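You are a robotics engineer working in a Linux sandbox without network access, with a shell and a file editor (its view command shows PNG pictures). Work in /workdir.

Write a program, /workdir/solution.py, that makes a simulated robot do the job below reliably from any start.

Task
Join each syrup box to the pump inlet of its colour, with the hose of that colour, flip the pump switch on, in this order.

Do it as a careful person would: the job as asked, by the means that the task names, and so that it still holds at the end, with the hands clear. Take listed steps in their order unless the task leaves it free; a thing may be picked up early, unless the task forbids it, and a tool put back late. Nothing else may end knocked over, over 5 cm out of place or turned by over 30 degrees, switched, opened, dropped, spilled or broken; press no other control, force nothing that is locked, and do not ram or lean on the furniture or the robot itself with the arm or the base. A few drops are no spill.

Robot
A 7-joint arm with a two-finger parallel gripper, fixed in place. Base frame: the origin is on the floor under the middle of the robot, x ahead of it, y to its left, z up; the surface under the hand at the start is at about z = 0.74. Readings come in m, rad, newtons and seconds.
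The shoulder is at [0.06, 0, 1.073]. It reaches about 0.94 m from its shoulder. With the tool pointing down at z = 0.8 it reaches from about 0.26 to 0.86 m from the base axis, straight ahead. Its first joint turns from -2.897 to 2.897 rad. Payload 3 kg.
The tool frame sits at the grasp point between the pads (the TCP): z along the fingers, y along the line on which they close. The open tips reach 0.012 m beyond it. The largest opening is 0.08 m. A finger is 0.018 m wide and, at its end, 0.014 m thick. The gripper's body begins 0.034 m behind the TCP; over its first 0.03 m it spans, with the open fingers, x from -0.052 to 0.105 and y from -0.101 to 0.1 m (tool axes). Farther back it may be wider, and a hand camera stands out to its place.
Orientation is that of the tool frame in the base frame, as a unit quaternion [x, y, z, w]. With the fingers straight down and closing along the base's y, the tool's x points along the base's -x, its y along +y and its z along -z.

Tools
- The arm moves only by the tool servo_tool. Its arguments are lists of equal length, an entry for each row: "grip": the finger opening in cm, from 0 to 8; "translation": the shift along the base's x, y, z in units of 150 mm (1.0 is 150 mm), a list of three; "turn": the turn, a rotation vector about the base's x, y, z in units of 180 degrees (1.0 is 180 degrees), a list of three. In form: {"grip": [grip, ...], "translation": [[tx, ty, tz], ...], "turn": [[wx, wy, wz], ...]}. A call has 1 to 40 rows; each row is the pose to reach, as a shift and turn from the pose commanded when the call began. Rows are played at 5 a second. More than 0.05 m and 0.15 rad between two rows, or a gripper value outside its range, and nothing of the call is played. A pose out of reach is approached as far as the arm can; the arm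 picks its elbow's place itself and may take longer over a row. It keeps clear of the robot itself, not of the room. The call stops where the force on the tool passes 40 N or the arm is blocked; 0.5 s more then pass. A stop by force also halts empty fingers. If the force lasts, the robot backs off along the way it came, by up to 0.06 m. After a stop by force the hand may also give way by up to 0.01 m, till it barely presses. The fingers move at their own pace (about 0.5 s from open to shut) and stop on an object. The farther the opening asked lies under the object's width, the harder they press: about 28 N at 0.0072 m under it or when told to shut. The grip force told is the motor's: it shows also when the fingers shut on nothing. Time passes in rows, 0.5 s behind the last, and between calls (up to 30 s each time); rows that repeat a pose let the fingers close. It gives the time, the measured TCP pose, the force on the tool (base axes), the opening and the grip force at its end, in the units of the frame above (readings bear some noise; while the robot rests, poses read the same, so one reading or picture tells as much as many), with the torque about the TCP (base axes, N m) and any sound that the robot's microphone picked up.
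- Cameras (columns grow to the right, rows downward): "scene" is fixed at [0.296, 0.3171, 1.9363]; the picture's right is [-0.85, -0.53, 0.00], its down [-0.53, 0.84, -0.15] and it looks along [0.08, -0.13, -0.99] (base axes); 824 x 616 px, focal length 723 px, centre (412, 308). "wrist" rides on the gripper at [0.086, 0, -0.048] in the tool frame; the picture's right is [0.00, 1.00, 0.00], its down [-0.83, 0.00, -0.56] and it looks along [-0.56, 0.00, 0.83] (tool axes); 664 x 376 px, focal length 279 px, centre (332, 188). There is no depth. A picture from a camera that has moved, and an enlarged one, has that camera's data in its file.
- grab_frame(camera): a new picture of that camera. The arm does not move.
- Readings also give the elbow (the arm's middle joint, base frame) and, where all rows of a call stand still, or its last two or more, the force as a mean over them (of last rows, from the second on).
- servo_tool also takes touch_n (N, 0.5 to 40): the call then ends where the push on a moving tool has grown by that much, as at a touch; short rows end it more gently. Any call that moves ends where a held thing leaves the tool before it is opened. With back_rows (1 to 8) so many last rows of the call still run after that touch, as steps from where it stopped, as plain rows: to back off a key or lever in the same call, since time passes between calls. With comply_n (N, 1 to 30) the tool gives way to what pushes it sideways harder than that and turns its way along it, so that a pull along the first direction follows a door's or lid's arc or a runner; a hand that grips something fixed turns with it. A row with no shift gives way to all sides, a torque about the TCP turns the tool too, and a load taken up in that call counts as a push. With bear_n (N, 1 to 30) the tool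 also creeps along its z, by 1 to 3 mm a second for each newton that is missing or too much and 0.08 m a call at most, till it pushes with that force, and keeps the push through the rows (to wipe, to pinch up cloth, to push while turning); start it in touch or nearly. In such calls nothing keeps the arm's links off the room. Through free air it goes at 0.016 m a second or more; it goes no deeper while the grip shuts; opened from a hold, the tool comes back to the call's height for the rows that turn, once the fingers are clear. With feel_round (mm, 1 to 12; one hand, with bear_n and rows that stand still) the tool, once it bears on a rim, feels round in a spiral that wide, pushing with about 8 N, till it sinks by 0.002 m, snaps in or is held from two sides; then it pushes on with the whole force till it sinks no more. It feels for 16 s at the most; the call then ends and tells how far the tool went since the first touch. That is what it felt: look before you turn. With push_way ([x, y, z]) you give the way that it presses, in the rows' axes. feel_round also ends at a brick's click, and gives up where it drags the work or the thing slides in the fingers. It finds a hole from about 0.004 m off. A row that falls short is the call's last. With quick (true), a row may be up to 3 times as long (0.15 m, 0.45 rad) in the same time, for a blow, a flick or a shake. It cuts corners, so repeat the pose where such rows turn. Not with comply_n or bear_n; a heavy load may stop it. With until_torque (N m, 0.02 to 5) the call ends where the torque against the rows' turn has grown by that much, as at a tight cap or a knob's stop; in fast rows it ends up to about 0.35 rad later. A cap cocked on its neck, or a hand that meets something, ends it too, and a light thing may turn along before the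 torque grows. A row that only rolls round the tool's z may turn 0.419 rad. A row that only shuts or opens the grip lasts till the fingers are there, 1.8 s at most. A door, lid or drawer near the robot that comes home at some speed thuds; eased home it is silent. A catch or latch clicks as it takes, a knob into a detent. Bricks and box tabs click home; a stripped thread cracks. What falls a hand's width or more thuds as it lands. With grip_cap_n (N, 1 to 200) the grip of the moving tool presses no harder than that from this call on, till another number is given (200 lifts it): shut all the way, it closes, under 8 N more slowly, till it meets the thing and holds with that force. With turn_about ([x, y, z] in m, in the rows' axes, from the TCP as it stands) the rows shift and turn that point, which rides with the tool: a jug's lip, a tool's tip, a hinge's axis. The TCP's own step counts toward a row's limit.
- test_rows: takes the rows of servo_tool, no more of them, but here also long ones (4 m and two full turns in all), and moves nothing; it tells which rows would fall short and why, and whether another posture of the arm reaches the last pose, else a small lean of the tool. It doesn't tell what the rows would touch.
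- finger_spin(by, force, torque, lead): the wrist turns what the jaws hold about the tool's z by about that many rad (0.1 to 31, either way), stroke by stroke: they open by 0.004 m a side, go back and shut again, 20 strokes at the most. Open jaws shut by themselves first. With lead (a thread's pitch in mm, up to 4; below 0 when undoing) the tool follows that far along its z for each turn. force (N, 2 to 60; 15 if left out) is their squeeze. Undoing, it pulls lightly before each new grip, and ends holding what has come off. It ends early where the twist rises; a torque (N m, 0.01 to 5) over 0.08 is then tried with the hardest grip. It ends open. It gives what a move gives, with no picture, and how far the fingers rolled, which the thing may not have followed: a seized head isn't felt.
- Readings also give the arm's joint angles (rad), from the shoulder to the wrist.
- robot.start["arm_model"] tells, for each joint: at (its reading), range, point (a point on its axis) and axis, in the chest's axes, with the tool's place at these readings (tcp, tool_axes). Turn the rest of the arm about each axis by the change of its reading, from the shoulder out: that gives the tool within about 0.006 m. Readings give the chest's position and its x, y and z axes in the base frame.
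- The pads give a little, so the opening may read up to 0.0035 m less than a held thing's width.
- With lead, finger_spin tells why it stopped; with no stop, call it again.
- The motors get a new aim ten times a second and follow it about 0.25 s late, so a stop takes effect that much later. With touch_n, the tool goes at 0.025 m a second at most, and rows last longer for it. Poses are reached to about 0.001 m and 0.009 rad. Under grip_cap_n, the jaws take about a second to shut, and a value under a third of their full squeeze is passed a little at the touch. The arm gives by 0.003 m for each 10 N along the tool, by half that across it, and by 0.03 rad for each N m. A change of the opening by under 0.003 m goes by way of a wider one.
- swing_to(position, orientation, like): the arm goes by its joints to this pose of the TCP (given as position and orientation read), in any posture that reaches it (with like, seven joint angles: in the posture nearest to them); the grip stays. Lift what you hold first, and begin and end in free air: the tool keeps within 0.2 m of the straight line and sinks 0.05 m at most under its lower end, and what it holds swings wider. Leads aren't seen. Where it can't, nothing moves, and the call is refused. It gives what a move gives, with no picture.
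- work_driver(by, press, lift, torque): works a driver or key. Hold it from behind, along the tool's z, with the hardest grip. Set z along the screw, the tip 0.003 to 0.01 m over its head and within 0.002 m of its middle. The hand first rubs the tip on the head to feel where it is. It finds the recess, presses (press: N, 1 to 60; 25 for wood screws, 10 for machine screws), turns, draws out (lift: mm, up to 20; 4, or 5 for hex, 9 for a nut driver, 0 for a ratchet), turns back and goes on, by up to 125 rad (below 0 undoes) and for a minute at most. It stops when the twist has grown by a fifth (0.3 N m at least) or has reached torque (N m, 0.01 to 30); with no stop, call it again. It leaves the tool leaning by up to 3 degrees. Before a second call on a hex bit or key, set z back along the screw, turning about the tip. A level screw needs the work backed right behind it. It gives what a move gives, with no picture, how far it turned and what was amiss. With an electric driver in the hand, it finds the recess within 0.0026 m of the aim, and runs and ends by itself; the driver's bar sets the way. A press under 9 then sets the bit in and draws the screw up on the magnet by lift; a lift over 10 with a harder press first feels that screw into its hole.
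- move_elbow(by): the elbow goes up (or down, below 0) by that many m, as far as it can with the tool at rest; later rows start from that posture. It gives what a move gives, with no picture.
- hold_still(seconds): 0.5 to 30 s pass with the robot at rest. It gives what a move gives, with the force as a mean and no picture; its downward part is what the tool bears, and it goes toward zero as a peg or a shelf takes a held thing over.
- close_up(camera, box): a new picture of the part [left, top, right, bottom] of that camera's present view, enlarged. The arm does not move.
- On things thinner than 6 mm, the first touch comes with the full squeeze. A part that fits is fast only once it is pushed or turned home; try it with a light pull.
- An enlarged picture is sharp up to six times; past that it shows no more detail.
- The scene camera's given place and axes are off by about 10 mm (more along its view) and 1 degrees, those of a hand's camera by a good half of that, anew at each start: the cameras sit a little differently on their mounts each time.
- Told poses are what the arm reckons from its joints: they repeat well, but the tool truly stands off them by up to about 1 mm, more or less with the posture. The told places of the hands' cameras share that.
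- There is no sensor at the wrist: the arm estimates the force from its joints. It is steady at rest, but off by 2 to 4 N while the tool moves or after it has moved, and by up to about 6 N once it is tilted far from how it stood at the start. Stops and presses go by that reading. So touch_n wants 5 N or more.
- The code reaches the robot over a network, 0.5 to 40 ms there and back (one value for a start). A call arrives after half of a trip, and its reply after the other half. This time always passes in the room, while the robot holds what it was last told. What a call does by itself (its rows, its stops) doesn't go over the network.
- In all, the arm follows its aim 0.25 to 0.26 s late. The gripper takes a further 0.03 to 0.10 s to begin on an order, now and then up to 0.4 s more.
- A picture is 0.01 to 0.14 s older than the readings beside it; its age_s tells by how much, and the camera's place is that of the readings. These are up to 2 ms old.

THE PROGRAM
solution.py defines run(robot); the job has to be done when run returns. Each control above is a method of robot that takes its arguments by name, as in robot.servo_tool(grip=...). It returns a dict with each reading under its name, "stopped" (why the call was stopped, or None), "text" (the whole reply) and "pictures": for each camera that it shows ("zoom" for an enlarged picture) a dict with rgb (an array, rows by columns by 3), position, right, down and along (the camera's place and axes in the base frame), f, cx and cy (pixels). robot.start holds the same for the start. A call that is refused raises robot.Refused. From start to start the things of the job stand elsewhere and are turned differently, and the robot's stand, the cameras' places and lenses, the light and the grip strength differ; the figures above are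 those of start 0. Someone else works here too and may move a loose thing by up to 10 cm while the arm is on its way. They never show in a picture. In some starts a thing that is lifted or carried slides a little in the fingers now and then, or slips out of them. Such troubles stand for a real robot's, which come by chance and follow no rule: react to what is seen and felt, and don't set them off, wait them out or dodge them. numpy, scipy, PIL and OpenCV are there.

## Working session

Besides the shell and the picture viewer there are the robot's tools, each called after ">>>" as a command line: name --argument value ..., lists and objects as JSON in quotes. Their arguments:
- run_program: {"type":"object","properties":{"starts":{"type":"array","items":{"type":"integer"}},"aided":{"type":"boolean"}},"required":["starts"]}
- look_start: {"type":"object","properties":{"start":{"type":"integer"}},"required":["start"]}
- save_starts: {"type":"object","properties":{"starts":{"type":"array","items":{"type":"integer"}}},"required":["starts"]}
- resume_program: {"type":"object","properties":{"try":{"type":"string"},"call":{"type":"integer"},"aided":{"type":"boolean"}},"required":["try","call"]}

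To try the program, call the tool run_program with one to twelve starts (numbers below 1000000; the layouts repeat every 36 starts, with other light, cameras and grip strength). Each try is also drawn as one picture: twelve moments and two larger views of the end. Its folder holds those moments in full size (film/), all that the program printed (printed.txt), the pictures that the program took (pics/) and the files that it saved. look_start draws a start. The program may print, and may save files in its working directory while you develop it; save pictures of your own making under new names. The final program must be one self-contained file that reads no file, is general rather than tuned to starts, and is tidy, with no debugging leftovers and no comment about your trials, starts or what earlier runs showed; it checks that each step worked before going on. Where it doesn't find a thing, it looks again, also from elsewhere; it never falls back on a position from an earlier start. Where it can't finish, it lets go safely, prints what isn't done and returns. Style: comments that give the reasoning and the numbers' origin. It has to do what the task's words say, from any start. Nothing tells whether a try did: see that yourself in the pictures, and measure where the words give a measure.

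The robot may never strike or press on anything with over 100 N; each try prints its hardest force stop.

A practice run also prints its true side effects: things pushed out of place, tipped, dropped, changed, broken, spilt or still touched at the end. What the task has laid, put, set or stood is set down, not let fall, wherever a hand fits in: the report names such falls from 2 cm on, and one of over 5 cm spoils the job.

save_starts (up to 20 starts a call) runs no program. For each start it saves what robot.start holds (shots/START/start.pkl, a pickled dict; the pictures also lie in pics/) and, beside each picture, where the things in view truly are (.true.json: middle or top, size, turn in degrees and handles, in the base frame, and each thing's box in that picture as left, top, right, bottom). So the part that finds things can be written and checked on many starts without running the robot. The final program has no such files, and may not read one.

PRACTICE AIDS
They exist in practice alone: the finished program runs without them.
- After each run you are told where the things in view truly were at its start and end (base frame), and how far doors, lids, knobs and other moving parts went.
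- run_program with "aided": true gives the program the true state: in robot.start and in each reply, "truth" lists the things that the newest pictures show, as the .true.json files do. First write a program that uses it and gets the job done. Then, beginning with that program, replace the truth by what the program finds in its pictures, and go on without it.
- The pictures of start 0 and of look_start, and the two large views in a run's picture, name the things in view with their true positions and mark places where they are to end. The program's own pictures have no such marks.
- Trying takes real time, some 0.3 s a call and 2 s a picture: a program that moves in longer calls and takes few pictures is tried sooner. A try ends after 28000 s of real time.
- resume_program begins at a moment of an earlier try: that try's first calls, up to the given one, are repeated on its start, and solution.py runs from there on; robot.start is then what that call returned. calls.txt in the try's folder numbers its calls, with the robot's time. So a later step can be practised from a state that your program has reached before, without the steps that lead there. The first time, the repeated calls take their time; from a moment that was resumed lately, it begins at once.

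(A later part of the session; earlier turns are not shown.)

```bash
cd /workdir; wc -l src/*.py; cat build.sh; cat src/a_base.py src/b_row.py
```

```text
  140 src/a_base.py
   33 src/b_row.py
  328 src/c_arm.py
   49 src/d_ring.py
   85 src/dbg.py
  156 src/e_map.py
  142 src/f_station.py
  262 src/g_plan.py
  325 src/h_job.py
 1520 total
#!/bin/sh
cat src/a_base.py src/b_row.py src/c_arm.py src/d_ring.py src/e_map.py src/f_station.py $(ls src/g_*.py src/h_*.py 2>/dev/null) src/dbg.py "$@" > solution.py
python3 -c "import ast;ast.parse(open('solution.py').read())"
from collections import Counter

import cv2
import numpy as np
from scipy.optimize import least_squares
from scipy.sparse.csgraph import dijkstra
from scipy.spatial import cKDTree
from scipy.spatial.transform import Rotation

TABLE = 0.74
BOX_TOP, BOX_DEPTH, BOX_HALF, LABEL_DEPTH = 0.89, 0.20, 0.043, 0.05
PUMP_TOP, PUMP_HALF = 0.84, 0.125
PORT_Z = 0.785
BOX_SLOTS = (-0.352, -0.262, -0.172, 0.172, 0.262, 0.352)
INLET_SLOTS = (-0.10, -0.06, -0.02, 0.02, 0.06, 0.10)
INLET_RING, BOX_RING = 0.01475, 0.01665
PUMP_DEPTH = 0.20
PLUG_RADIUS, HOSE_RADIUS = 0.008, 0.004
BODY_RADIUS, FERRULE_RADIUS = 0.0077, 0.005
PLUG_HALF, TIP_LENGTH, FERRULE_LENGTH = 0.015, 0.012, 0.010
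UP = np.array([0.0, 0.0, 1.0])

HUES = {"red": (-20, 7), "brown": (7, 37), "orange": (7, 37), "yellow": (37, 70),
        "green": (85, 160), "blue": (195, 250)}
ORANGE_CHROMA = 0.37
UNSEEN, BARE = 0, 1
LABELS = {colour: k for k, colour in enumerate(HUES, 2)}
CARDBOARD = ((24, 42), (0.25, 0.66), (0.60, 1.5))


def heading(angle):
    return np.array([np.cos(angle), np.sin(angle), 0.0])


def turn(axis, angle):
    return Rotation.from_rotvec(np.asarray(axis, float) * angle).as_matrix()


def spun(points, yaws):
    """The points turned about the upright axis, once for each of the yaws."""
    cos, sin = np.cos(yaws)[..., None], np.sin(yaws)[..., None]
    x, y, z = np.atleast_2d(points).T
    return np.stack([cos * x - sin * y, sin * x + cos * y, z + 0 * cos], -1)


def wrap(angle):
    return (angle + np.pi) % (2 * np.pi) - np.pi


def grid(*axes):
    return np.stack(np.meshgrid(*axes, indexing="ij"), -1).reshape(-1, len(axes))


def disc(diameter):
    return cv2.getStructuringElement(cv2.MORPH_ELLIPSE, (diameter, diameter))


def label_of(hue, chroma):
    labels = np.full(np.shape(hue), BARE)
    for colour, (low, high) in HUES.items():
        labels[(hue >= low) & (hue < high)] = LABELS[colour]
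    return np.where((labels == LABELS["orange"]) & (chroma < ORANGE_CHROMA), LABELS["brown"], labels)


class Frame:
    def __init__(self, origin, yaw):
        self.origin, self.yaw = np.array([origin[0], origin[1], 0.0]), yaw
        self.axes = turn(UP, yaw)

    def world(self, local):
        return np.asarray(local, float) @ self.axes.T + self.origin

    def local(self, world):
        return (np.asarray(world, float) - self.origin) @ self.axes


class Trouble(Exception):
    """A step did not work; the hand is empty or must be emptied before the next."""


class View:
    def __init__(self, picture, white=None, mount=None):
        self.rgb = picture["rgb"]
        self.told_origin = np.array(picture["position"], float)
        self.told_axes = np.array([picture[k] for k in ("right", "down", "along")], float).T
        self.f, self.centre = picture["f"], np.array([picture["cx"], picture["cy"]], float)
        self.size = np.array(self.rgb.shape[1::-1])
        self.remount(np.zeros(6) if mount is None else mount)
        self.balance(self.guess_white() if white is None else white)

    def remount(self, mount):
        self.origin = self.told_origin + self.told_axes @ mount[:3]
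        self.axes = self.told_axes @ Rotation.from_rotvec(mount[3:]).as_matrix()

    def guess_white(self):
        pixels = self.rgb[::4, ::4].reshape(-1, 3).astype(float)
        pale = pixels[pixels.min(1) >= np.percentile(pixels.min(1), 75)]
        return np.median(pale, 0)

    def balance(self, white):
        self.white = white
        self.image = cv2.GaussianBlur(self.rgb.astype(np.float32), (0, 0), 0.6) / np.float32(white)
        self.hsv = cv2.cvtColor(self.image, cv2.COLOR_RGB2HSV)
        self.hsv[..., 0] = (self.hsv[..., 0] + 60) % 360 - 60

    def labels(self, blur=5):
        hue, saturation, value = np.moveaxis(self.hsv, -1, 0)
        chroma = saturation * value
        strongest = cv2.dilate(saturation, disc(blur))
        painted = (saturation > 0.5 * strongest) & (strongest > 0.27) & (chroma > 0.07)
        # Gloss pales a stripe in the middle of a plug.
        painted |= (cv2.morphologyEx(np.uint8(painted), cv2.MORPH_CLOSE, disc(9)) > 0) & (saturation > 0.17)
        chroma = cv2.dilate(chroma, disc(blur))
        # The same gloss turns brown toward red, but leaves it duller than red is.
        return np.where(painted, label_of(hue + 6 * (chroma < 0.28), chroma), BARE).astype(np.uint8)

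    def project(self, points):
        local = (np.asarray(points, float) - self.origin) @ self.axes
        return self.centre + self.f * local[..., :2] / np.maximum(local[..., 2:], 1e-6)

    def rays(self, pixels):
        flat = (np.asarray(pixels, float) - self.centre) / self.f
        return flat @ self.axes[:, :2].T + self.axes[:, 2]

    def on_plane(self, pixels, point, normal):
        rays = self.rays(pixels)
        return self.origin + rays * (((point - self.origin) @ normal) / (rays @ normal))[..., None]

    def pick(self, image, points):
        pixels = self.project(points)
        columns, rows = np.clip(pixels, 0, self.size - 1).astype(int).T
        return image[rows, columns] * ((pixels >= 0) & (pixels < self.size)).all(1)

    def sample(self, image, points, blend=cv2.INTER_LINEAR):
        # Pixel k covers k to k + 1, so its middle is at k + 0.5.
        pixels = np.clip(self.project(points) - 0.5, -1e4, 1e4).astype(np.float32)
        shape = pixels.shape[:-1]
        pixels = pixels.reshape(-1, shape[-1], 2)
        values = cv2.remap(image, pixels[..., 0], pixels[..., 1], blend)
        return values.reshape(shape + image.shape[2:])


def find_row(views):
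    step, reach = 0.01, 1.3
    line = np.arange(-reach, reach, step)
    plane = grid(line, line, [0.0]).reshape(len(line), len(line), 3)
    maps = np.zeros((3, len(line), len(line)), np.float32)
    for view in views:
        card = cv2.inRange(view.hsv, *np.transpose(CARDBOARD)).astype(np.float32) / 255
        label = np.float32((view.labels() > BARE) & (view.hsv[..., 1] > 0.4)) * (1 - card)
        dark = ((view.hsv[..., 2] < 0.6) & (view.hsv[..., 1] < 0.3)).astype(np.float32)
        for k, (mask, z) in enumerate(((card, BOX_TOP), (label, BOX_TOP), (dark, PUMP_TOP))):
            maps[k] = np.maximum(maps[k], view.sample(cv2.blur(mask, (5, 5)), plane + z * UP))
    patch = np.arange(-45, 46) * step
    patch = grid(patch, patch, [0.0]).reshape(91, 91, 3)
    best = (-np.inf, None)
    for yaw in np.radians(np.arange(-180, 180, 2)):
        u, v, _ = np.moveaxis(Frame((0, 0), yaw).local(patch), -1, 0)
        boxes = (abs(v) > PUMP_HALF) & (abs(v) < BOX_SLOTS[-1] + BOX_HALF)
        card = boxes & (u > LABEL_DEPTH) & (u < BOX_DEPTH)
        label = boxes & (u > 0) & (u < LABEL_DEPTH)
        pump = (abs(v) < PUMP_HALF) & (u > 0) & (u < 0.16)
        share = [m / m.sum() for m in (card, label, pump)]
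        kernels = (share[0] - 0.5 * share[1] - share[2], share[1] - share[0], 0.5 * share[2])
        score = sum(cv2.filter2D(m, -1, k.astype(np.float32), borderType=cv2.BORDER_CONSTANT)
                    for m, k in zip(maps, kernels))
        # The ports face the robot and lie within its reach.
        ahead = plane @ heading(yaw)
        score[(ahead < 0.3) | (np.linalg.norm(plane, axis=-1) > 1.0)] = -np.inf
        at = np.unravel_index(score.argmax(), score.shape)
        if score[at] > best[0]:
            best = (score[at], Frame(plane[at], yaw))
    return best
```

```bash
cd /workdir; cat src/c_arm.py
```

```text
SHOULDER = np.array([0.06, 0.0, 1.073])
MAST = np.array([-0.167, 0.162])
POINTING_DOWN = np.diag([-1.0, 1.0, -1.0])
CRUISE = 0.94
HAND = np.concatenate([
    grid([-0.02, 0.02], np.linspace(-0.1, 0.1, 21), [-0.037]),
    grid([-0.03, 0.03], np.linspace(-0.1, 0.1, 11), [-0.07, -0.1]),
    grid([-0.052], [-0.02, 0, 0.02], [-0.045, -0.085]),
    grid([0.07, 0.105], [-0.015, 0.015], [-0.053, -0.085]),
    grid([-0.009, 0.009], [-0.028, 0.028], [0.012]),
    spun([0.05, 0, -0.11], np.arange(8) * np.pi / 4)[:, 0],
])


def attitude(pose):
    turns = Rotation.from_euler("ZXY", (pose[..., [3, 5, 4]] * [1, 1, -1]).reshape(-1, 3)).as_matrix()
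    return turns.reshape(*pose.shape[:-1], 3, 3) @ POINTING_DOWN


def pose_at(position, yaw, tilt, roll=0.0):
    return np.array([*position, yaw, tilt, roll], float)


def pose_of(position, axes):
    yaw, roll, pitch = Rotation.from_matrix(axes @ POINTING_DOWN).as_euler("ZXY")
    return pose_at(position, yaw, -pitch, roll)


def azimuth_of(poses):
    return np.arctan2(poses[..., 1], poses[..., 0] - SHOULDER[0])


def facing(poses):
    """The yaw against the arm's own direction, unwound to the span that the last joint covers."""
    return wrap(poses[..., 3] - azimuth_of(poses) - np.pi / 4) + np.pi / 4


def cramp(poses):
    """By how much the wrist is too near to the shoulder's upright axis for the elbow to fold easily."""
    wrists = poses[..., :3] - 0.207 * attitude(poses)[..., 2]
    return np.maximum(0.33 - np.linalg.norm((wrists - SHOULDER)[..., :2], axis=-1), 0)


def raised(pose, height):
    """The pose at this height, and so far from the base that it is not cramped."""
    return shifted(pose, (height - pose[2]) * UP + cramp(pose) * heading(azimuth_of(pose)))


def hand_at(positions, axes):
    return HAND @ np.swapaxes(axes, -1, -2) + positions[..., None, :]


def shifted(pose, shift):
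    return pose + np.r_[shift, 0, 0, 0]


def between(start, goal, metres, radians):
    change = goal - start
    change[3] = wrap(change[3])
    count = max(np.linalg.norm(change[:3]) / metres, abs(change[3:]).sum() / radians, 1)
    return [start + change * f for f in np.linspace(0, 1, int(np.ceil(count)) + 1)[1:]]


class Joints:
    def __init__(self, start):
        model = start["arm_model"]
        chest, axes = np.array(start["chest position"]), np.array(start["chest axes"]).T
        self.zero = np.array(model["at"])
        self.low, self.high = np.array(model["range"]).T
        self.low[3] += 0.3
        self.axes = np.array(model["axis"]) @ axes.T
        self.axes /= np.linalg.norm(self.axes, axis=1, keepdims=True)
        self.points = np.array(model["point"]) @ axes.T + chest
        self.tcp = axes @ model["tcp"] + chest
        self.tool = axes @ np.array(model["tool_axes"]).T

    def forward(self, angles):
        turns = Rotation.from_rotvec(self.axes * (angles - self.zero)[:, None]).as_matrix()
        rotation, shift = np.eye(3), np.zeros(3)
        axes, points = [], []
        for step, axis, point in zip(turns, self.axes, self.points):
            axes.append(rotation @ axis)
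            points.append(rotation @ point + shift)
            shift = shift + rotation @ (point - step @ point)
            rotation = rotation @ step
        return rotation @ self.tcp + shift, rotation @ self.tool, np.array(axes), np.array(points)

    def pose(self, angles):
        return pose_of(*self.forward(angles)[:2])

    def margins(self, angles, axes, points):
        """How far the joints are from their ends, the elbow from the mast and the forearm's bracket from the
        shoulder (0.1 m counts as 1 rad), and how fast each joint changes that."""
        margins, rates = [angles - self.low, self.high - angles], [np.eye(7), -np.eye(7)]
        bracket = points[4] + 0.12 * axes[5]
        drum = points[1] + np.clip((bracket - points[1]) @ axes[1], -0.1, 0.1) * axes[1]
        for point, other, movers in ((points[3], np.r_[MAST, points[3, 2]], [1, 1, 1, 0, 0, 0, 0]),
                                     (bracket, drum, [0, 1, 1, 1, 1, 0, 0])):
            distance = np.linalg.norm(point - other)
            margins.append([10 * (distance - 0.1)])
            rates.append(10 * np.cross(axes, point - points) @ (point - other) / distance * movers)
        return np.concatenate(margins), np.vstack(rates)

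    def solve(self, pose, like, liking, turn_weight=1e5):
        goal, angles = attitude(pose), like.copy()
        scale = np.array([1e6] * 3 + [turn_weight] * 3)
        for _ in range(50):
            tcp, tool, axes, points = self.forward(angles)
            jacobian = np.c_[np.cross(axes, tcp - points), axes].T
            error = np.r_[pose[:3] - tcp, Rotation.from_matrix(goal @ tool.T).as_rotvec()]
            margins, rates = self.margins(angles, axes, points)
            lacking, rates = 0.28 - margins[margins < 0.28], rates[margins < 0.28]
            step = np.linalg.solve(jacobian.T * scale @ jacobian + 30 * rates.T @ rates + np.diag(liking + 0.5),
                                   jacobian.T * scale @ error + 30 * rates.T @ lacking - liking * (angles - like))
            angles = angles + step * min(1, 0.4 / abs(step).max())
            if abs(step).max() < 2e-3:
                break
        if np.linalg.norm(error[:3]) > 0.002 or turn_weight * error[3:] @ error[3:] > 40:
            return angles, -1.0
        return angles, margins.min()

    def follow(self, poses, angles):
        """The joint angles after going through these poses, and the least margin on the way."""
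        margin = np.inf
        for pose in poses:
            if margin > 0:
                angles, left = self.solve(pose, angles, np.ones(7))
                margin = min(margin, left)
        return angles, margin

    def posture(self, poses, present):
        """Joint angles for the first pose from which the others follow, and their margin to the ends."""
        azimuth, roll = azimuth_of(poses[0]), -facing(poses[0])
        best = (-np.inf, present, -1.0)
        for elbow, wrist in ((0, 0), (0.4, 1.2), (-0.4, -1.2), (-0.5, 2.3), (0.8, -2.0), (1.0, 0), (-1.0, 0)):
            like = np.array([azimuth - elbow, 0.5, elbow, 2.0, wrist, 0.6, roll - wrist])
            first, margin = self.solve(poses[0], like, np.array([0, 0, 1.0, 0, 0.3, 0, 0]))
            margin = min(margin, self.follow(poses[1:], first)[1])
            score = min(margin, 0.25) - 0.02 * np.linalg.norm(first - present) - 0.03 * first[2] ** 2
            if margin > 0 and score > best[0]:
                best = (score, first, margin)
            if margin > 0.4:
                break
        return best[1:]


class Arm:
    def __init__(self, robot):
        self.robot, self.reply = robot, robot.start
        self.joints = Joints(robot.start)
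        self.aim = self.pose
        self.gap = lambda points: points[..., 2] - BOX_TOP
        self.grip = min(robot.start["gripper_width"], 0.08)
        self.sounds, self.random = [], np.random.default_rng(0)

    @property
    def pose(self):
        return pose_of(self.reply["position"], Rotation.from_quat(self.reply["orientation"]).as_matrix())

    @property
    def angles(self):
        return np.array(self.reply["joint angles"])

    @property
    def force(self):
        return np.array(self.reply["wrist_force"])

    @property
    def width(self):
        return self.reply["gripper_width"]

    def rows(self, poses):
        back = attitude(self.aim).T
        return dict(grip=[100 * self.grip] * len(poses),
                    translation=[((p[:3] - self.aim[:3]) / 0.15).tolist() for p in poses],
                    turn=[(Rotation.from_matrix(attitude(p) @ back).as_rotvec() / np.pi).tolist()
                          for p in poses])

    def note(self, reply, goal):
        self.reply = reply
        if reply.get("heard"):
            self.sounds.append(str(reply["heard"]))
        arrived = not reply["stopped"] and not any("out of reach" in key for key in reply)
        self.aim = goal if arrived else self.pose
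        DBG.arm(self)
        return arrived

    def play(self, poses, **options):
        for k in range(0, len(poses), 20):
            part = poses[k:k + 20]
            if not self.note(self.robot.servo_tool(**self.rows(part), **options), part[-1]):
                return False
        return True

    def move(self, *goals, speed=0.12, grip=None, **options):
        if grip is not None:
            self.grip = grip
        poses = []
        for start, goal in zip((self.aim,) + goals, goals):
            poses += between(start, goal, speed / 5, 0.14)
        return self.play(poses, **options)

        self.grip = opening
        self.play([self.aim])

    def reaches(self, *poses):
        return self.joints.posture(poses, self.angles)[1] > 0.06

    def sweep(self, postures):
        """The places of the TCP in these postures, and how far the arm is from all else (from itself: a tenth)."""
        states = [self.joints.forward(angles) for angles in postures]
        margins = [self.joints.margins(angles, *state[2:])[0][-2:].min() for angles, state in zip(postures, states)]
        tcps, axes, _, points = map(np.array, zip(*states))
        hand = hand_at(tcps, axes)
        return tcps, np.min([np.minimum(self.gap(hand), hand[..., 2] - TABLE - 0.04).min(1),
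                             self.gap(points[:, 3:5]).min(1) - 0.05, 0.025 + 0.1 * np.array(margins)], 0)

    def passes(self, end, stray, last):
        """Whether the hand stays clear, and near the straight line, while the joints turn evenly to end."""
        tcps, gaps = self.sweep(np.linspace(self.angles, end, 13))
        wanted = min(0.025, gaps[0] - 0.002, gaps[-1] - 0.002 if last else np.inf)
        return (gaps.min() >= wanted and tcps[:, 2].min() > min(tcps[0, 2], tcps[-1, 2]) - 0.04
                and np.linalg.norm(tcps - np.linspace(tcps[0], tcps[-1], 13), axis=1).max() < stray)

    def posture(self, poses):
        angles, margin = self.joints.posture(poses, self.angles)
        DBG.log('swing', np.round(angles, 1), 'margin %.2f' % margin)
        if margin <= 0:
            raise Trouble("a pose is out of reach")
        return angles

    def roam(self, goal, then=()):
        """Any clear way to the goal: straight for the joints, else through an upright or a random posture."""
        end, joints = self.posture([goal, *then]), self.joints
        for attempt in range(240):
            middle = (self.angles + end) / 2
            upright = np.array([azimuth_of((self.aim + goal) / 2), -0.2, 0, 1.9, 0, 1.4, middle[6]])
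            middle += attempt % 4 / 3 * (upright - middle) + (attempt % 40 > 3) * self.random.normal(0, 0.4, 7)
            middle = np.clip(middle, joints.low + 0.1, joints.high - 0.1)
            way = np.r_[np.linspace(self.angles, middle, 9)[1:], np.linspace(middle, end, 9)[1:]]
            tcps, gaps = self.sweep([self.angles, *way])
            reach = np.linalg.norm(tcps[:, :2], axis=1)
            if gaps.min() < min(0.025, *gaps[[0, -1]] - 0.002) or reach.max() > max(0.6, *reach[[0, -1]]) + 0.08:
                way = []
            while len(way):
                if self.passes(end, 0.15, True) and self.swing_once(goal, end):
                    return
                steps = (k for k in range(len(way) - 2, -1, -1)
                         if self.passes(way[k], 0.15, False) and self.swing_once(joints.pose(way[k]), way[k]))
                way = way[next(steps, len(way)) + 1:]
            if attempt % 40 == 39:
                self.rise(0.06)
        self.by_rows(goal)

    def rise(self, height):
        """Straight up, with the hand leaning as the joints like it."""
        DBG.log('rise')
        for share in (1, 0.5, 0.25):
            like, _ = self.joints.solve(shifted(self.aim, share * height * UP), self.angles, np.ones(7), 10)
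            if self.passes(like, 0.025, False) and self.swing_once(self.joints.pose(like), like):
                return

    def swing(self, goal, then=(), aside=0.2 * UP):
        """A nearly straight way by the joints, in the present posture if the poses after it allow that."""
        start, origin = self.angles, self.aim
        end, margin = self.joints.follow(between(origin, goal, 0.1, 0.6), start)
        if margin < 0.03 or self.joints.follow(then, end)[1] < 0.03:
            DBG.log('fresh')
            end = self.posture([goal, *then])
        done = 0.0
        while not (self.passes(end, 0.025, True) and self.swing_once(goal, end)):
            for turn_weight, stride, detour in grid([10, 0.01], [0.5, 0.3, 0.15, 0.07], [0, 0.2, 0.5, 1]):
                share = done + max(stride * (1 - done), 0.05)
                pose, even = shifted(origin + (goal - origin) * share, detour * aside), start + (end - start) * share
                pose[3] = self.joints.pose(even)[3]
                like, _ = self.joints.solve(pose, even, np.ones(7), turn_weight)
                gain = np.linalg.norm(self.angles - end) - np.linalg.norm(like - end)
                if (share < 1 and gain > 0.5 * (share - done) * np.linalg.norm(end - start)
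                        and self.passes(like, 0.025, False) and self.swing_once(self.joints.pose(like), like)):
                    done = share
                    break
            else:
                return self.by_rows(goal)

    def by_rows(self, goal):
        """Leaves the posture to the servo, where the robot says that it gets there."""
        DBG.log('swing by rows')
        short = self.robot.test_rows(**self.rows(between(self.aim, goal, 0.04, 0.2)[-40:])).get("would fall short")
        DBG.log('test', short)
        if short or not self.move(goal):
            raise Trouble("the arm found no way")

    def swing_once(self, pose, like):
        try:
            reply = self.robot.swing_to(position=pose[:3].tolist(), like=like.tolist(),
                                        orientation=Rotation.from_matrix(attitude(pose)).as_quat().tolist())
        except self.robot.Refused as refusal:
            DBG.log('refused', refusal, np.round(like, 2))
            return False
        if not self.note(reply, pose):
            raise Trouble("a swing was stopped")
        return True

    def travel(self, pose, then=(), speed=0.15):
        """A straight way through free air. Near the base the servo would fold the elbow to its end."""
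        if cramp(pose) > 0.02:
            self.swing(pose, then)
        elif not self.move(pose, speed=speed):
            raise Trouble("the way was blocked")

    def go(self, pose, then=()):
        if self.aim[2] < CRUISE - 0.01 and not self.move(raised(self.aim, CRUISE), speed=0.2):
            self.rise(max(CRUISE - self.aim[2], 0.02))
        if pose[2] >= CRUISE:
            return self.roam(pose, then)
        self.roam(raised(pose, CRUISE), [pose, *then])
        self.travel(pose, then)

    def go_near(self, pose):
        for _ in range(15):
            if self.reaches(pose):
                break
            outward = (pose[:3] - SHOULDER) * [1, 1, 0]
            distance = np.linalg.norm(outward)
            pose = shifted(pose, 0.02 * outward / distance * np.sign(0.5 - distance))
        self.go(pose)
```

```bash
cd /workdir; cat src/h_job.py; cat src/dbg.py
```

```text
KNOB_TOP = 0.856


class Job:
    def __init__(self, robot):
        self.robot, self.arm = robot, Arm(robot)
        self.eyes = DBG.eyes = Eyes(robot, self.arm)
        self.station = self.planner = None
        self.resting_place, self.switched = None, False

    def set_up(self):
        self.arm.set_grip(OPENING)
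        station = Station(locate_row(self.robot, self.eyes))
        calibrate(self.eyes, station)
        self.station, self.arm.gap = station, station.gap
        for side in (1, -1):
            self.square_up(side)
        self.planner = Planner(self.arm, station)

    def colours(self, side):
        return [colour for colour, kind in self.station.ports if kind == "box" and self.station.side_of(colour) == side]

    def square_up(self, side):
        station, arm, row = self.station, self.arm, self.station.row
        for _ in range(4):
            measure_boxes(self.eyes, station, side)
            faces = [station.ports[colour, "box"] for colour in self.colours(side)]
            poses = [pose_at(face.world([-GRIP_BEHIND - PLUG_HALF, 0, PORT_Z + PLUG_RADIUS]), face.yaw, TILTS["box"])
                     for face in faces]
            if station.clearance(np.array(poses), plugs=False).min() > 0.003:
                return
            face = max(faces, key=lambda face: abs(row.local(face.origin)[1]))
            skew = side * (face.yaw - row.yaw)
            if skew > np.radians(14):
                spot, way = face.world([0, side * 0.032, 0.832]), heading(face.yaw + side * np.radians(50))
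                length = min((skew - np.radians(11)) / 6.9, 0.03)
            else:
                spot, way = face.world([0, side * 0.014 * np.sign(skew), 0.832]), heading(face.yaw)
                length = np.clip(-0.014 - row.local(face.origin)[0], 0.003, 0.03)
            DBG.log('push', side, np.degrees(skew), length)
            touch = pose_at(spot - row.axes @ [0.015, side * 0.014 * np.sign(skew), 0], row.yaw, np.radians(35))
            start = shifted(touch, -0.012 * row.axes[:, 0])
            arm.set_grip(0.0)
            arm.go(start, [shifted(touch, length * way)])
            arm.move(touch, shifted(touch, (length + 0.002) * way), speed=0.015, touch_n=28)
            arm.move(shifted(arm.aim, -0.025 * row.axes[:, 0]), speed=0.05)
            arm.set_grip(OPENING)

    def lower(self, pose):
        """Goes down to a pose at the table; tells by how much something stopped it short."""
        arm = self.arm
        arm.travel(shifted(pose, 0.02 * UP), [pose])
        arm.move(pose, speed=0.015, touch_n=6)
        return arm.pose[2] - pose[2]

    def straddle(self, pose, slack):
        """Sets the open fingers down. One that lands on another hose draws it aside by opening on it."""
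        arm = self.arm
        for _ in range(3):
            short = self.lower(pose)
            if short <= slack:
                return
            if short > 0.02:
                break
            DBG.log('SPREAD %.4f' % short)
            arm.move(shifted(arm.pose, -0.0015 * UP))
            arm.set_grip(0.06)
            DBG.both(self, 'spread')
            arm.move(shifted(pose, (short + 0.015) * UP))
            arm.set_grip(OPENING)
        raise Trouble("the fingers came down on something")

    def take_plug(self, end):
        arm, eyes, plug = self.arm, self.eyes, end.plug
        pose = end.grip(plug)
        above = raised(pose, pose[2] + 0.115)
        # Only a slanting view shows the plug's slope, and a turned hand has its camera almost over the plug.
        slanting = shifted(grips_at(plug.centre, pose[3], TILTS[end.kind], GRIP_BEHIND), 0.08 * UP)
        if end.turned and self.station.clearance(slanting) > 0.02 and arm.reaches(raised(slanting, CRUISE), slanting, pose):
            above = slanting
        whole = arm.reaches(raised(above, CRUISE), above, *end.journey())
        arm.go(above, end.journey() if whole else [pose])
        views = [eyes.look_at(plug.centre, 0.03)]
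        arm.travel(shifted(pose, 0.045 * UP), [pose])
        views.append(eyes.look_at(plug.centre, 0.03))
        fitted = fit_plug(views, end.colour, plug)
        DBG.fit(views, plug, fitted)
        if fitted is None or np.linalg.norm(fitted.centre - plug.centre) > 0.012:
            raise Trouble("the plug is not where it was seen")
        if fitted.pitch > np.radians(8) or fitted.pitch < np.radians(-15):
            raise Trouble("the plug lies too steeply")
        tilt = min(TILTS[end.kind] + fitted.pitch, np.radians(32))
        pose = end.grip(fitted, tilt)
        pose[2] = max(pose[2], (fitted.centre - GRIP_BEHIND * fitted.axes[:, 0])[2] + 0.007)
        if self.station.clearance(pose) < 0.001:
            raise Trouble("the plug lies too near the boxes")
        self.straddle(pose, 0.0025)
        arm.set_grip(0.0)
        self.resting_place = pose
        if not 0.0125 < arm.width < 0.0175:
            raise Trouble("the fingers did not close on the plug alone")
        front = (fitted.world([PLUG_HALF, 0, 0]) - arm.pose[:3]) @ attitude(arm.pose)
        # The closing fingers bring the plug to their middle.
        return front * [1, 0, 1], max(tilt - fitted.pitch, TILTS[end.kind] - np.radians(0.5))

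    def carry(self, goal, then=()):
        arm = self.arm
        if arm.aim[2] < CARRY:
            arm.travel(shifted(arm.aim, (CARRY - arm.aim[2]) * UP), speed=0.08)
        arm.swing(goal, then, aside=-0.07 * self.station.row.axes[:, 0])

    def aim_at(self, port):
        """The port's middle as the hand's camera sees it from just before it."""
        face = self.station.ports[port]
        radius = INLET_RING if port[1] == "inlet" else BOX_RING
        centre = face.world(PORT_Z * UP)
        view = self.eyes.look_at(centre, 0.028)
        for _, _, pixels in find_rings(view, face, radius, (-0.006, 0.007), (-0.006, 0.007)):
            if len(pixels) >= 15:
                def misfit(shift):
                    moved = Frame(face.world(shift), face.yaw)
                    return 1000 * np.r_[ring_misfit(view, pixels, moved, radius, PORT_Z + shift[2]),
                                        shift * [0.5, 0.1, 0.3]]
                fit = least_squares(misfit, np.zeros(3), loss="cauchy", f_scale=0.3, x_scale=1e-3)
                DBG.log('aim', port, len(pixels), np.round(fit.x * 1e3, 1), (abs(fit.fun) < 0.3).sum())
                if (abs(fit.fun) < 0.3).sum() >= 15:
                    return centre + face.axes @ fit.x
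        return None

    def push_home(self, flush, way):
        arm = self.arm
        heard = len(arm.sounds)
        rest = arm.force @ way
        arm.move(shifted(flush, -0.006 * way), speed=0.01, touch_n=10)
        for _ in range(10):
            if "snap" in " ".join(arm.sounds[heard:]):
                return True
            if rest - arm.force @ way > 19 or (arm.pose - flush)[:3] @ way > 0.008:
                break
            arm.move(shifted(arm.aim, 0.002 * way))
        return "snap" in " ".join(arm.sounds[heard:])

    def join(self, end):
        arm, port = self.arm, end.port
        face = self.station.ports[port]
        way = face.axes[:, 0]
        front, tilt = self.take_plug(end)
        DBG.hand(self, 'held')
        flush = about_face(pose_at(face.world(PORT_Z * UP), face.yaw, tilt), end.turned)
        flush = shifted(flush, -attitude(flush) @ front)
        if not self.station.anchor(end.colour):
            # By now the other end may hang over the edge, so the plug must not go back toward it.
            self.resting_place = shifted(flush, -0.062 * way + (self.resting_place[2] - flush[2]) * UP)
        self.carry(shifted(flush, 0.052 * UP - 0.048 * way), [shifted(flush, -0.02 * way), shifted(flush, 0.01 * way)])
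        DBG.hand(self, 'carried')
        if arm.width < 0.0125:
            raise Trouble("the plug slipped out")
        seen = None if end.turned else self.aim_at(port)
        if seen is not None:
            flush = shifted(flush, seen - face.world(PORT_Z * UP))
        elif end.kind == "box":
            raise Trouble("the box is not where it was")
        before = shifted(flush, -(TIP_LENGTH + 0.006) * way)
        if not arm.move(shifted(before, 0.025 * UP), before, before, speed=0.06):
            raise Trouble("the way to the port was blocked")
        if not self.push_home(flush, way):
            DBG.hand(self, 'stuck')
            DBG.log('FEEL')
            arm.move(shifted(flush, -(TIP_LENGTH + 0.002) * way), speed=0.02)
            heard = len(arm.sounds)
            arm.play([arm.aim] * 4, bear_n=10, feel_round=5, push_way=way.tolist())
            arm.aim = arm.pose
            found = shifted(arm.aim, ((flush - arm.aim)[:3] @ way) * way)
            if "snap" not in " ".join(arm.sounds[heard:]) and not self.push_home(found, way):
                DBG.hand(self, 'stuck')
                arm.move(shifted(arm.pose, -0.025 * way), speed=0.03)
                raise Trouble("the plug did not latch")
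        self.station.seated.add(port)
        self.resting_place = None
        arm.move(arm.pose)
        arm.set_grip(0.023)
        arm.move(shifted(arm.aim, 0.04 * UP - 0.008 * way), speed=0.08)
        arm.grip = OPENING
        DBG.log('SEATED', port)

    def move_hose(self, end, way):
        arm, grip = self.arm, way[0]
        on_plug = np.linalg.norm(grip[:2] - end.plug.centre[:2]) < 0.025
        arm.go(shifted(grip, 0.06 * UP), way)
        self.straddle(grip, 0.004)
        arm.set_grip(0.0)
        self.resting_place = grip
        if not 0.003 < arm.width < (0.0175 if on_plug else 0.0095):
            raise Trouble("the fingers did not close on the hose alone")
        if not arm.move(*way[1:-1], speed=0.04, touch_n=9):
            raise Trouble("the hose was held back")
        self.resting_place = way[-1]
        self.planner.fallen[end.port] += end.hanging
        self.let_go()

    def withdraw(self):
        arm = self.arm
        arm.move(shifted(arm.aim, 0.016 * UP), speed=0.08)
        arm.set_grip(0.06)
        arm.move(shifted(arm.aim, 0.06 * UP), speed=0.1)
        DBG.both(self, 'released')
        arm.grip = OPENING
        arm.move(shifted(arm.aim, 0.02 * UP), speed=0.1)

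    def let_go(self):
        arm, place = self.arm, self.resting_place
        self.resting_place = None
        if place is not None and arm.grip == 0 and arm.width > 0.003:
            try:
                if np.linalg.norm((place - arm.aim)[:2]) > 0.01:
                    self.carry(shifted(place, 0.06 * UP), [place])
                self.lower(shifted(place, 0.001 * UP))
            except Trouble:
                arm.move(shifted(arm.aim, (TABLE + 0.017 - arm.aim[2]) * UP), speed=0.025, touch_n=6)
            DBG.both(self, 'down')
        arm.set_grip(OPENING)
        if place is not None:
            self.withdraw()

    def plug_shows(self, view, port):
        body = self.station.ports[port].world(grid([-0.027, -0.024, -0.021], [-0.003, 0, 0.003], [PORT_Z + 0.004]))
        hue, saturation, value = np.median(view.sample(view.hsv, body, cv2.INTER_NEAREST), 0)
        card = all(low < x < high for x, (low, high) in zip((hue, saturation, value), CARDBOARD))
        return saturation > 0.22 and label_of(hue, saturation * value) == LABELS[port[0]] and not card

    def look_over(self, side):
        """Maps one side of the table, and strikes off the plugs that no longer sit in their ports."""
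        station = self.station
        table = survey(self.eyes, station, side)
        for port in [port for port in station.seated if station.side_of(port[0]) == side]:
            if any(self.plug_shows(view, port) for view in table.views):
                continue
            DBG.log('not shown', port)
            if port[1] == "box":
                measure_boxes(self.eyes, station, side)
            face = station.ports[port]
            self.arm.go_near(pose_at(face.world([0, 0, 0.96]), face.yaw, np.radians(-15)))
            if not self.plug_shows(self.eyes.look_at(face.world(PORT_Z * UP), 0.05), port):
                DBG.log('LOST', port)
                station.seated.discard(port)
                table = TableMap(table.views, station)
        return table

    def wanting(self, side, fewest):
        free = {colour: sum((colour, kind) not in self.station.seated for kind in TILTS) for colour in self.colours(side)}
        return [colour for colour in free if free[colour] >= fewest]

    def work(self, side, fewest, may_move=True):
        """Joins the hoses of one side until none has so many free ends any more."""
        planner = self.planner
        for _ in range(DBG.steps):
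            if not self.wanting(side, fewest):
                return
            try:
                table = self.look_over(side)
                end, way = planner.choose(table, self.wanting(side, fewest), may_move)
                if end is None:
                    return
                planner.setbacks[end.port] += 1
                planner.tried.append(way[0][:3] if way else end.plug.centre)
                if way is None:
                    DBG.log('JOIN', end.port)
                    if end.kind == "box":
                        self.square_up(side)
                    self.join(end)
                else:
                    DBG.log('MOVE', end.port)
                    self.move_hose(end, way)
            except Trouble as trouble:
                DBG.log('TROUBLE', trouble)
                self.let_go()

    def connect(self):
        self.work(-1, 2, may_move=False)
        for _ in range(DBG.rounds):
            for side, fewest in ((1, 2), (-1, 2), (-1, 1), (1, 1)):
                self.work(side, fewest)
            for side in (1, -1):
                self.look_over(side)
            if len(self.station.seated) == len(self.station.ports):
                return
        raise Trouble("not all plugs could be joined")

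    def find_knob(self):
        row = self.station.row
        self.arm.go_near(self.station.pose(0.02, 0, 0.96, 0, -12))
        top = grid(np.arange(0.0, 0.06, 0.0005), np.arange(-0.05, 0.05, 0.0005), [KNOB_TOP])
        view = self.eyes.look_at(row.world(top[[0, -1]]), 0.01)
        red = top[view.sample(view.labels(), row.world(top).reshape(120, -1, 3), cv2.INTER_NEAREST).ravel() == LABELS["red"]]
        if len(red) < 300:
            raise Trouble("the switch was not found")
        DBG.log('knob', len(red), np.percentile(red[:, 0], [2, 98]), np.median(red[:, 1]))
        return np.percentile(red[:, 0], 98) - 0.009, np.median(red[:, 1])

    def switch_on(self):
        arm, station = self.arm, self.station
        for _ in range(3):
            u, v = self.find_knob()
            if v < -0.012:
                self.switched = True
                return
            around = station.pose(u, v, PUMP_TOP + 0.017, 0, 0)
            arm.go(shifted(around, 0.03 * UP), [around])
            if arm.move(around, speed=0.025, touch_n=6):
                arm.move(station.pose(u, -0.023, around[2], 0, 0), speed=0.012, touch_n=14)
                arm.move(shifted(arm.pose, 0.004 * station.row.axes[:, 1]))


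def run(robot):
    job = Job(robot)
    try:
        job.set_up()
        job.connect()
        job.switch_on()
    except Trouble as trouble:
        job.let_go()
        print("Stopped:", trouble)
    print(len(job.station.seated), job.switched, job.arm.sounds)


import pickle as _pk
class DBG:
    n = 0
    rings = []
    verbose = True
    @staticmethod
    def arm(a):
        l = a.reply
        if DBG.verbose:
            p = a.pose
            DBG.log('  t%.1f' % l['t'], np.round(p[:3], 4).tolist(), np.round(np.degrees(p[3:]), 1).tolist(), 'F', l['wrist_force'], 'w', l['gripper_width'], 'q', np.round(l['joint angles'], 1).tolist(), (l['stopped'] or '')[:75], l.get('heard', ''), l.get('the tool went since the first touch', ''), *[v for k, v in l.items() if 'out of reach' in k])
    @staticmethod
    def log(*a):
        with open('log.txt', 'a') as f: print(*a, file=f)
    @staticmethod
    def save(name, obj):
        _pk.dump(obj, open('d%03d_%s.pkl' % (DBG.n, name), 'wb')); DBG.n += 1


def _dbgdraw(table, station):
    cols = {'red': (0, 0, 255), 'brown': (30, 60, 110), 'orange': (0, 140, 255), 'yellow': (0, 220, 220), 'green': (0, 170, 0), 'blue': (255, 80, 0)}
    row = station.row; v = table.views[0]
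    side = np.sign(np.mean([row.local(w.origin)[1] for w in table.views]))
    v0 = 0.58 if side > 0 else 0.2
    pts = row.world(grid(0.03 - np.arange(330) / 1000, v0 - np.arange(780) / 1000, [0.748])).reshape(330, 780, 3)
    real = np.clip(v.sample(v.image, pts)[..., ::-1] * 190, 0, 255).astype(np.uint8)
    im = np.full((330, 780, 3), 235, np.uint8); im[int((0.03 - station.edge) * 1000):] = 170
    def cell(p):
        l = row.local(p); return int((v0 - l[1]) * 1000), int((0.03 - l[0]) * 1000)
    for c in LABELS:
        for p in table.hoses[c]:
            w = min(max(p[2] - 0.75, 0) / 0.05, 0.7); x, y = cell(p)
            if 0 <= x < 779 and 0 <= y < 329: im[y:y + 2, x:x + 2] = np.array(cols[c]) * (1 - w) + 235 * w
    for c in LABELS:
        for p in table.plugs[c]:
            cv2.arrowedLine(im, cell(p.centre), cell(p.centre + 0.035 * heading(p.yaw)), (0, 0, 0), 2)
            cv2.putText(im, '%d' % round((p.centre[2] - TABLE) * 1000), cell(p.centre + 0.012 * row.axes[:, 0]), 0, 0.45, (0, 0, 0), 1)
    for f in station.ports.values(): cv2.line(im, cell(f.world([0, -0.015, 0])), cell(f.world([0, 0.015, 0])), (0, 0, 0), 2)
    DBG.cell = cell
    return real, im
def _dbgmap(table, station):
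    DBG.last = 'm%03d.png' % DBG.n; DBG.pair = _dbgdraw(table, station); v = table.views[0]
    cv2.imwrite(DBG.last, np.hstack(DBG.pair))
    DBG.log('MAP m%03d' % DBG.n)
    DBG.save('map', ([dict(rgb=v.rgb, position=v.told_origin, right=v.told_axes[:, 0], down=v.told_axes[:, 1], along=v.told_axes[:, 2], f=v.f, cx=v.centre[0], cy=v.centre[1]) for v in table.views], v.white, DBG.eyes.mount, (station.row.origin, station.row.yaw), station.edge, {k: (f.origin, f.yaw) for k, f in station.ports.items()}, set(station.seated)))
DBG.map = _dbgmap


DBG.steps = 10; DBG.rounds = 3
def _dbghand(job, name):
    P = job.robot.close_up(camera='wrist', box=[249, 270, 415, 364])['pictures']['zoom']
    cv2.imwrite('h%03d_%s.png' % (DBG.n, name), P['rgb'][::2, ::2, ::-1]); DBG.n += 1
DBG.hand = _dbghand



def _dbgboth(job, name):
    P = job.robot.grab_frame(camera='wrist')['pictures']['wrist']['rgb']
    sc = View(job.robot.start['pictures']['scene']); c = sc.project(job.arm.aim[:3] * [1, 1, 0] + 0.78 * UP)
    x, y = int(np.clip(c[0] - 165, 0, 824 - 330)), int(np.clip(c[1] - 123, 0, 616 - 247))
    Q = job.robot.close_up(camera='scene', box=[x, y, x + 330, y + 247])['pictures']['zoom']['rgb']
    cv2.imwrite('b%03d_%s.jpg' % (DBG.n, name), np.hstack([P, cv2.resize(Q, (503, 376))])[..., ::-1]); DBG.n += 1
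DBG.both = _dbgboth

def _dbgshift(st, cost, way, end, centre, yaw):
    row = st.row; L = lambda p: np.round(row.local(p[:3])[:2] * 1e3); A = lambda a: round(np.degrees(wrap(a - row.yaw)))
    grip, goal = way[0], way[-1]
    DBG.log('fetch?' if len(way) > 5 else 'shift?', end.port, 'seen' if end.seen else 'GUESS', 'cost %.1f' % cost, 'plug', L(end.plug.centre), A(end.plug.yaw), 'to', L(centre), A(yaw), 'grip', L(grip), A(grip[3]), round(np.degrees(grip[4])), 'z%.0f' % ((grip[2] - TABLE) * 1e3), 'to', L(goal), A(goal[3]))
    if hasattr(DBG, 'pair'):
        im = DBG.pair[0]
        cv2.arrowedLine(im, DBG.cell(grip[:3]), DBG.cell(goal[:3]), (255, 0, 255), 1)
        cv2.line(im, DBG.cell(grip[:3] + 0.026 * heading(grip[3] + np.pi / 2)), DBG.cell(grip[:3] - 0.026 * heading(grip[3] + np.pi / 2)), (255, 0, 255), 2)
        cv2.arrowedLine(im, DBG.cell(centre), DBG.cell(centre + 0.03 * heading(yaw)), (255, 255, 0), 2)
        cv2.imwrite(DBG.last, np.hstack(DBG.pair))
DBG.shift = _dbgshift

def _dbgfit(views, plug, fitted):
    ims = []
    for v in views:
        im = np.clip(v.image[..., ::-1] * 200, 0, 255).astype(np.uint8).copy()
        p = fitted or plug
        for q in v.project(p.world(p.borders(v.origin)[0])): cv2.circle(im, (int(q[0]), int(q[1])), 1, (0, 255, 0) if fitted else (255, 0, 255), -1)
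        ims.append(im[:, 144:520])
    cv2.imwrite('f%03d.jpg' % DBG.n, np.hstack(ims)); DBG.n += 1
DBG.fit = _dbgfit
```

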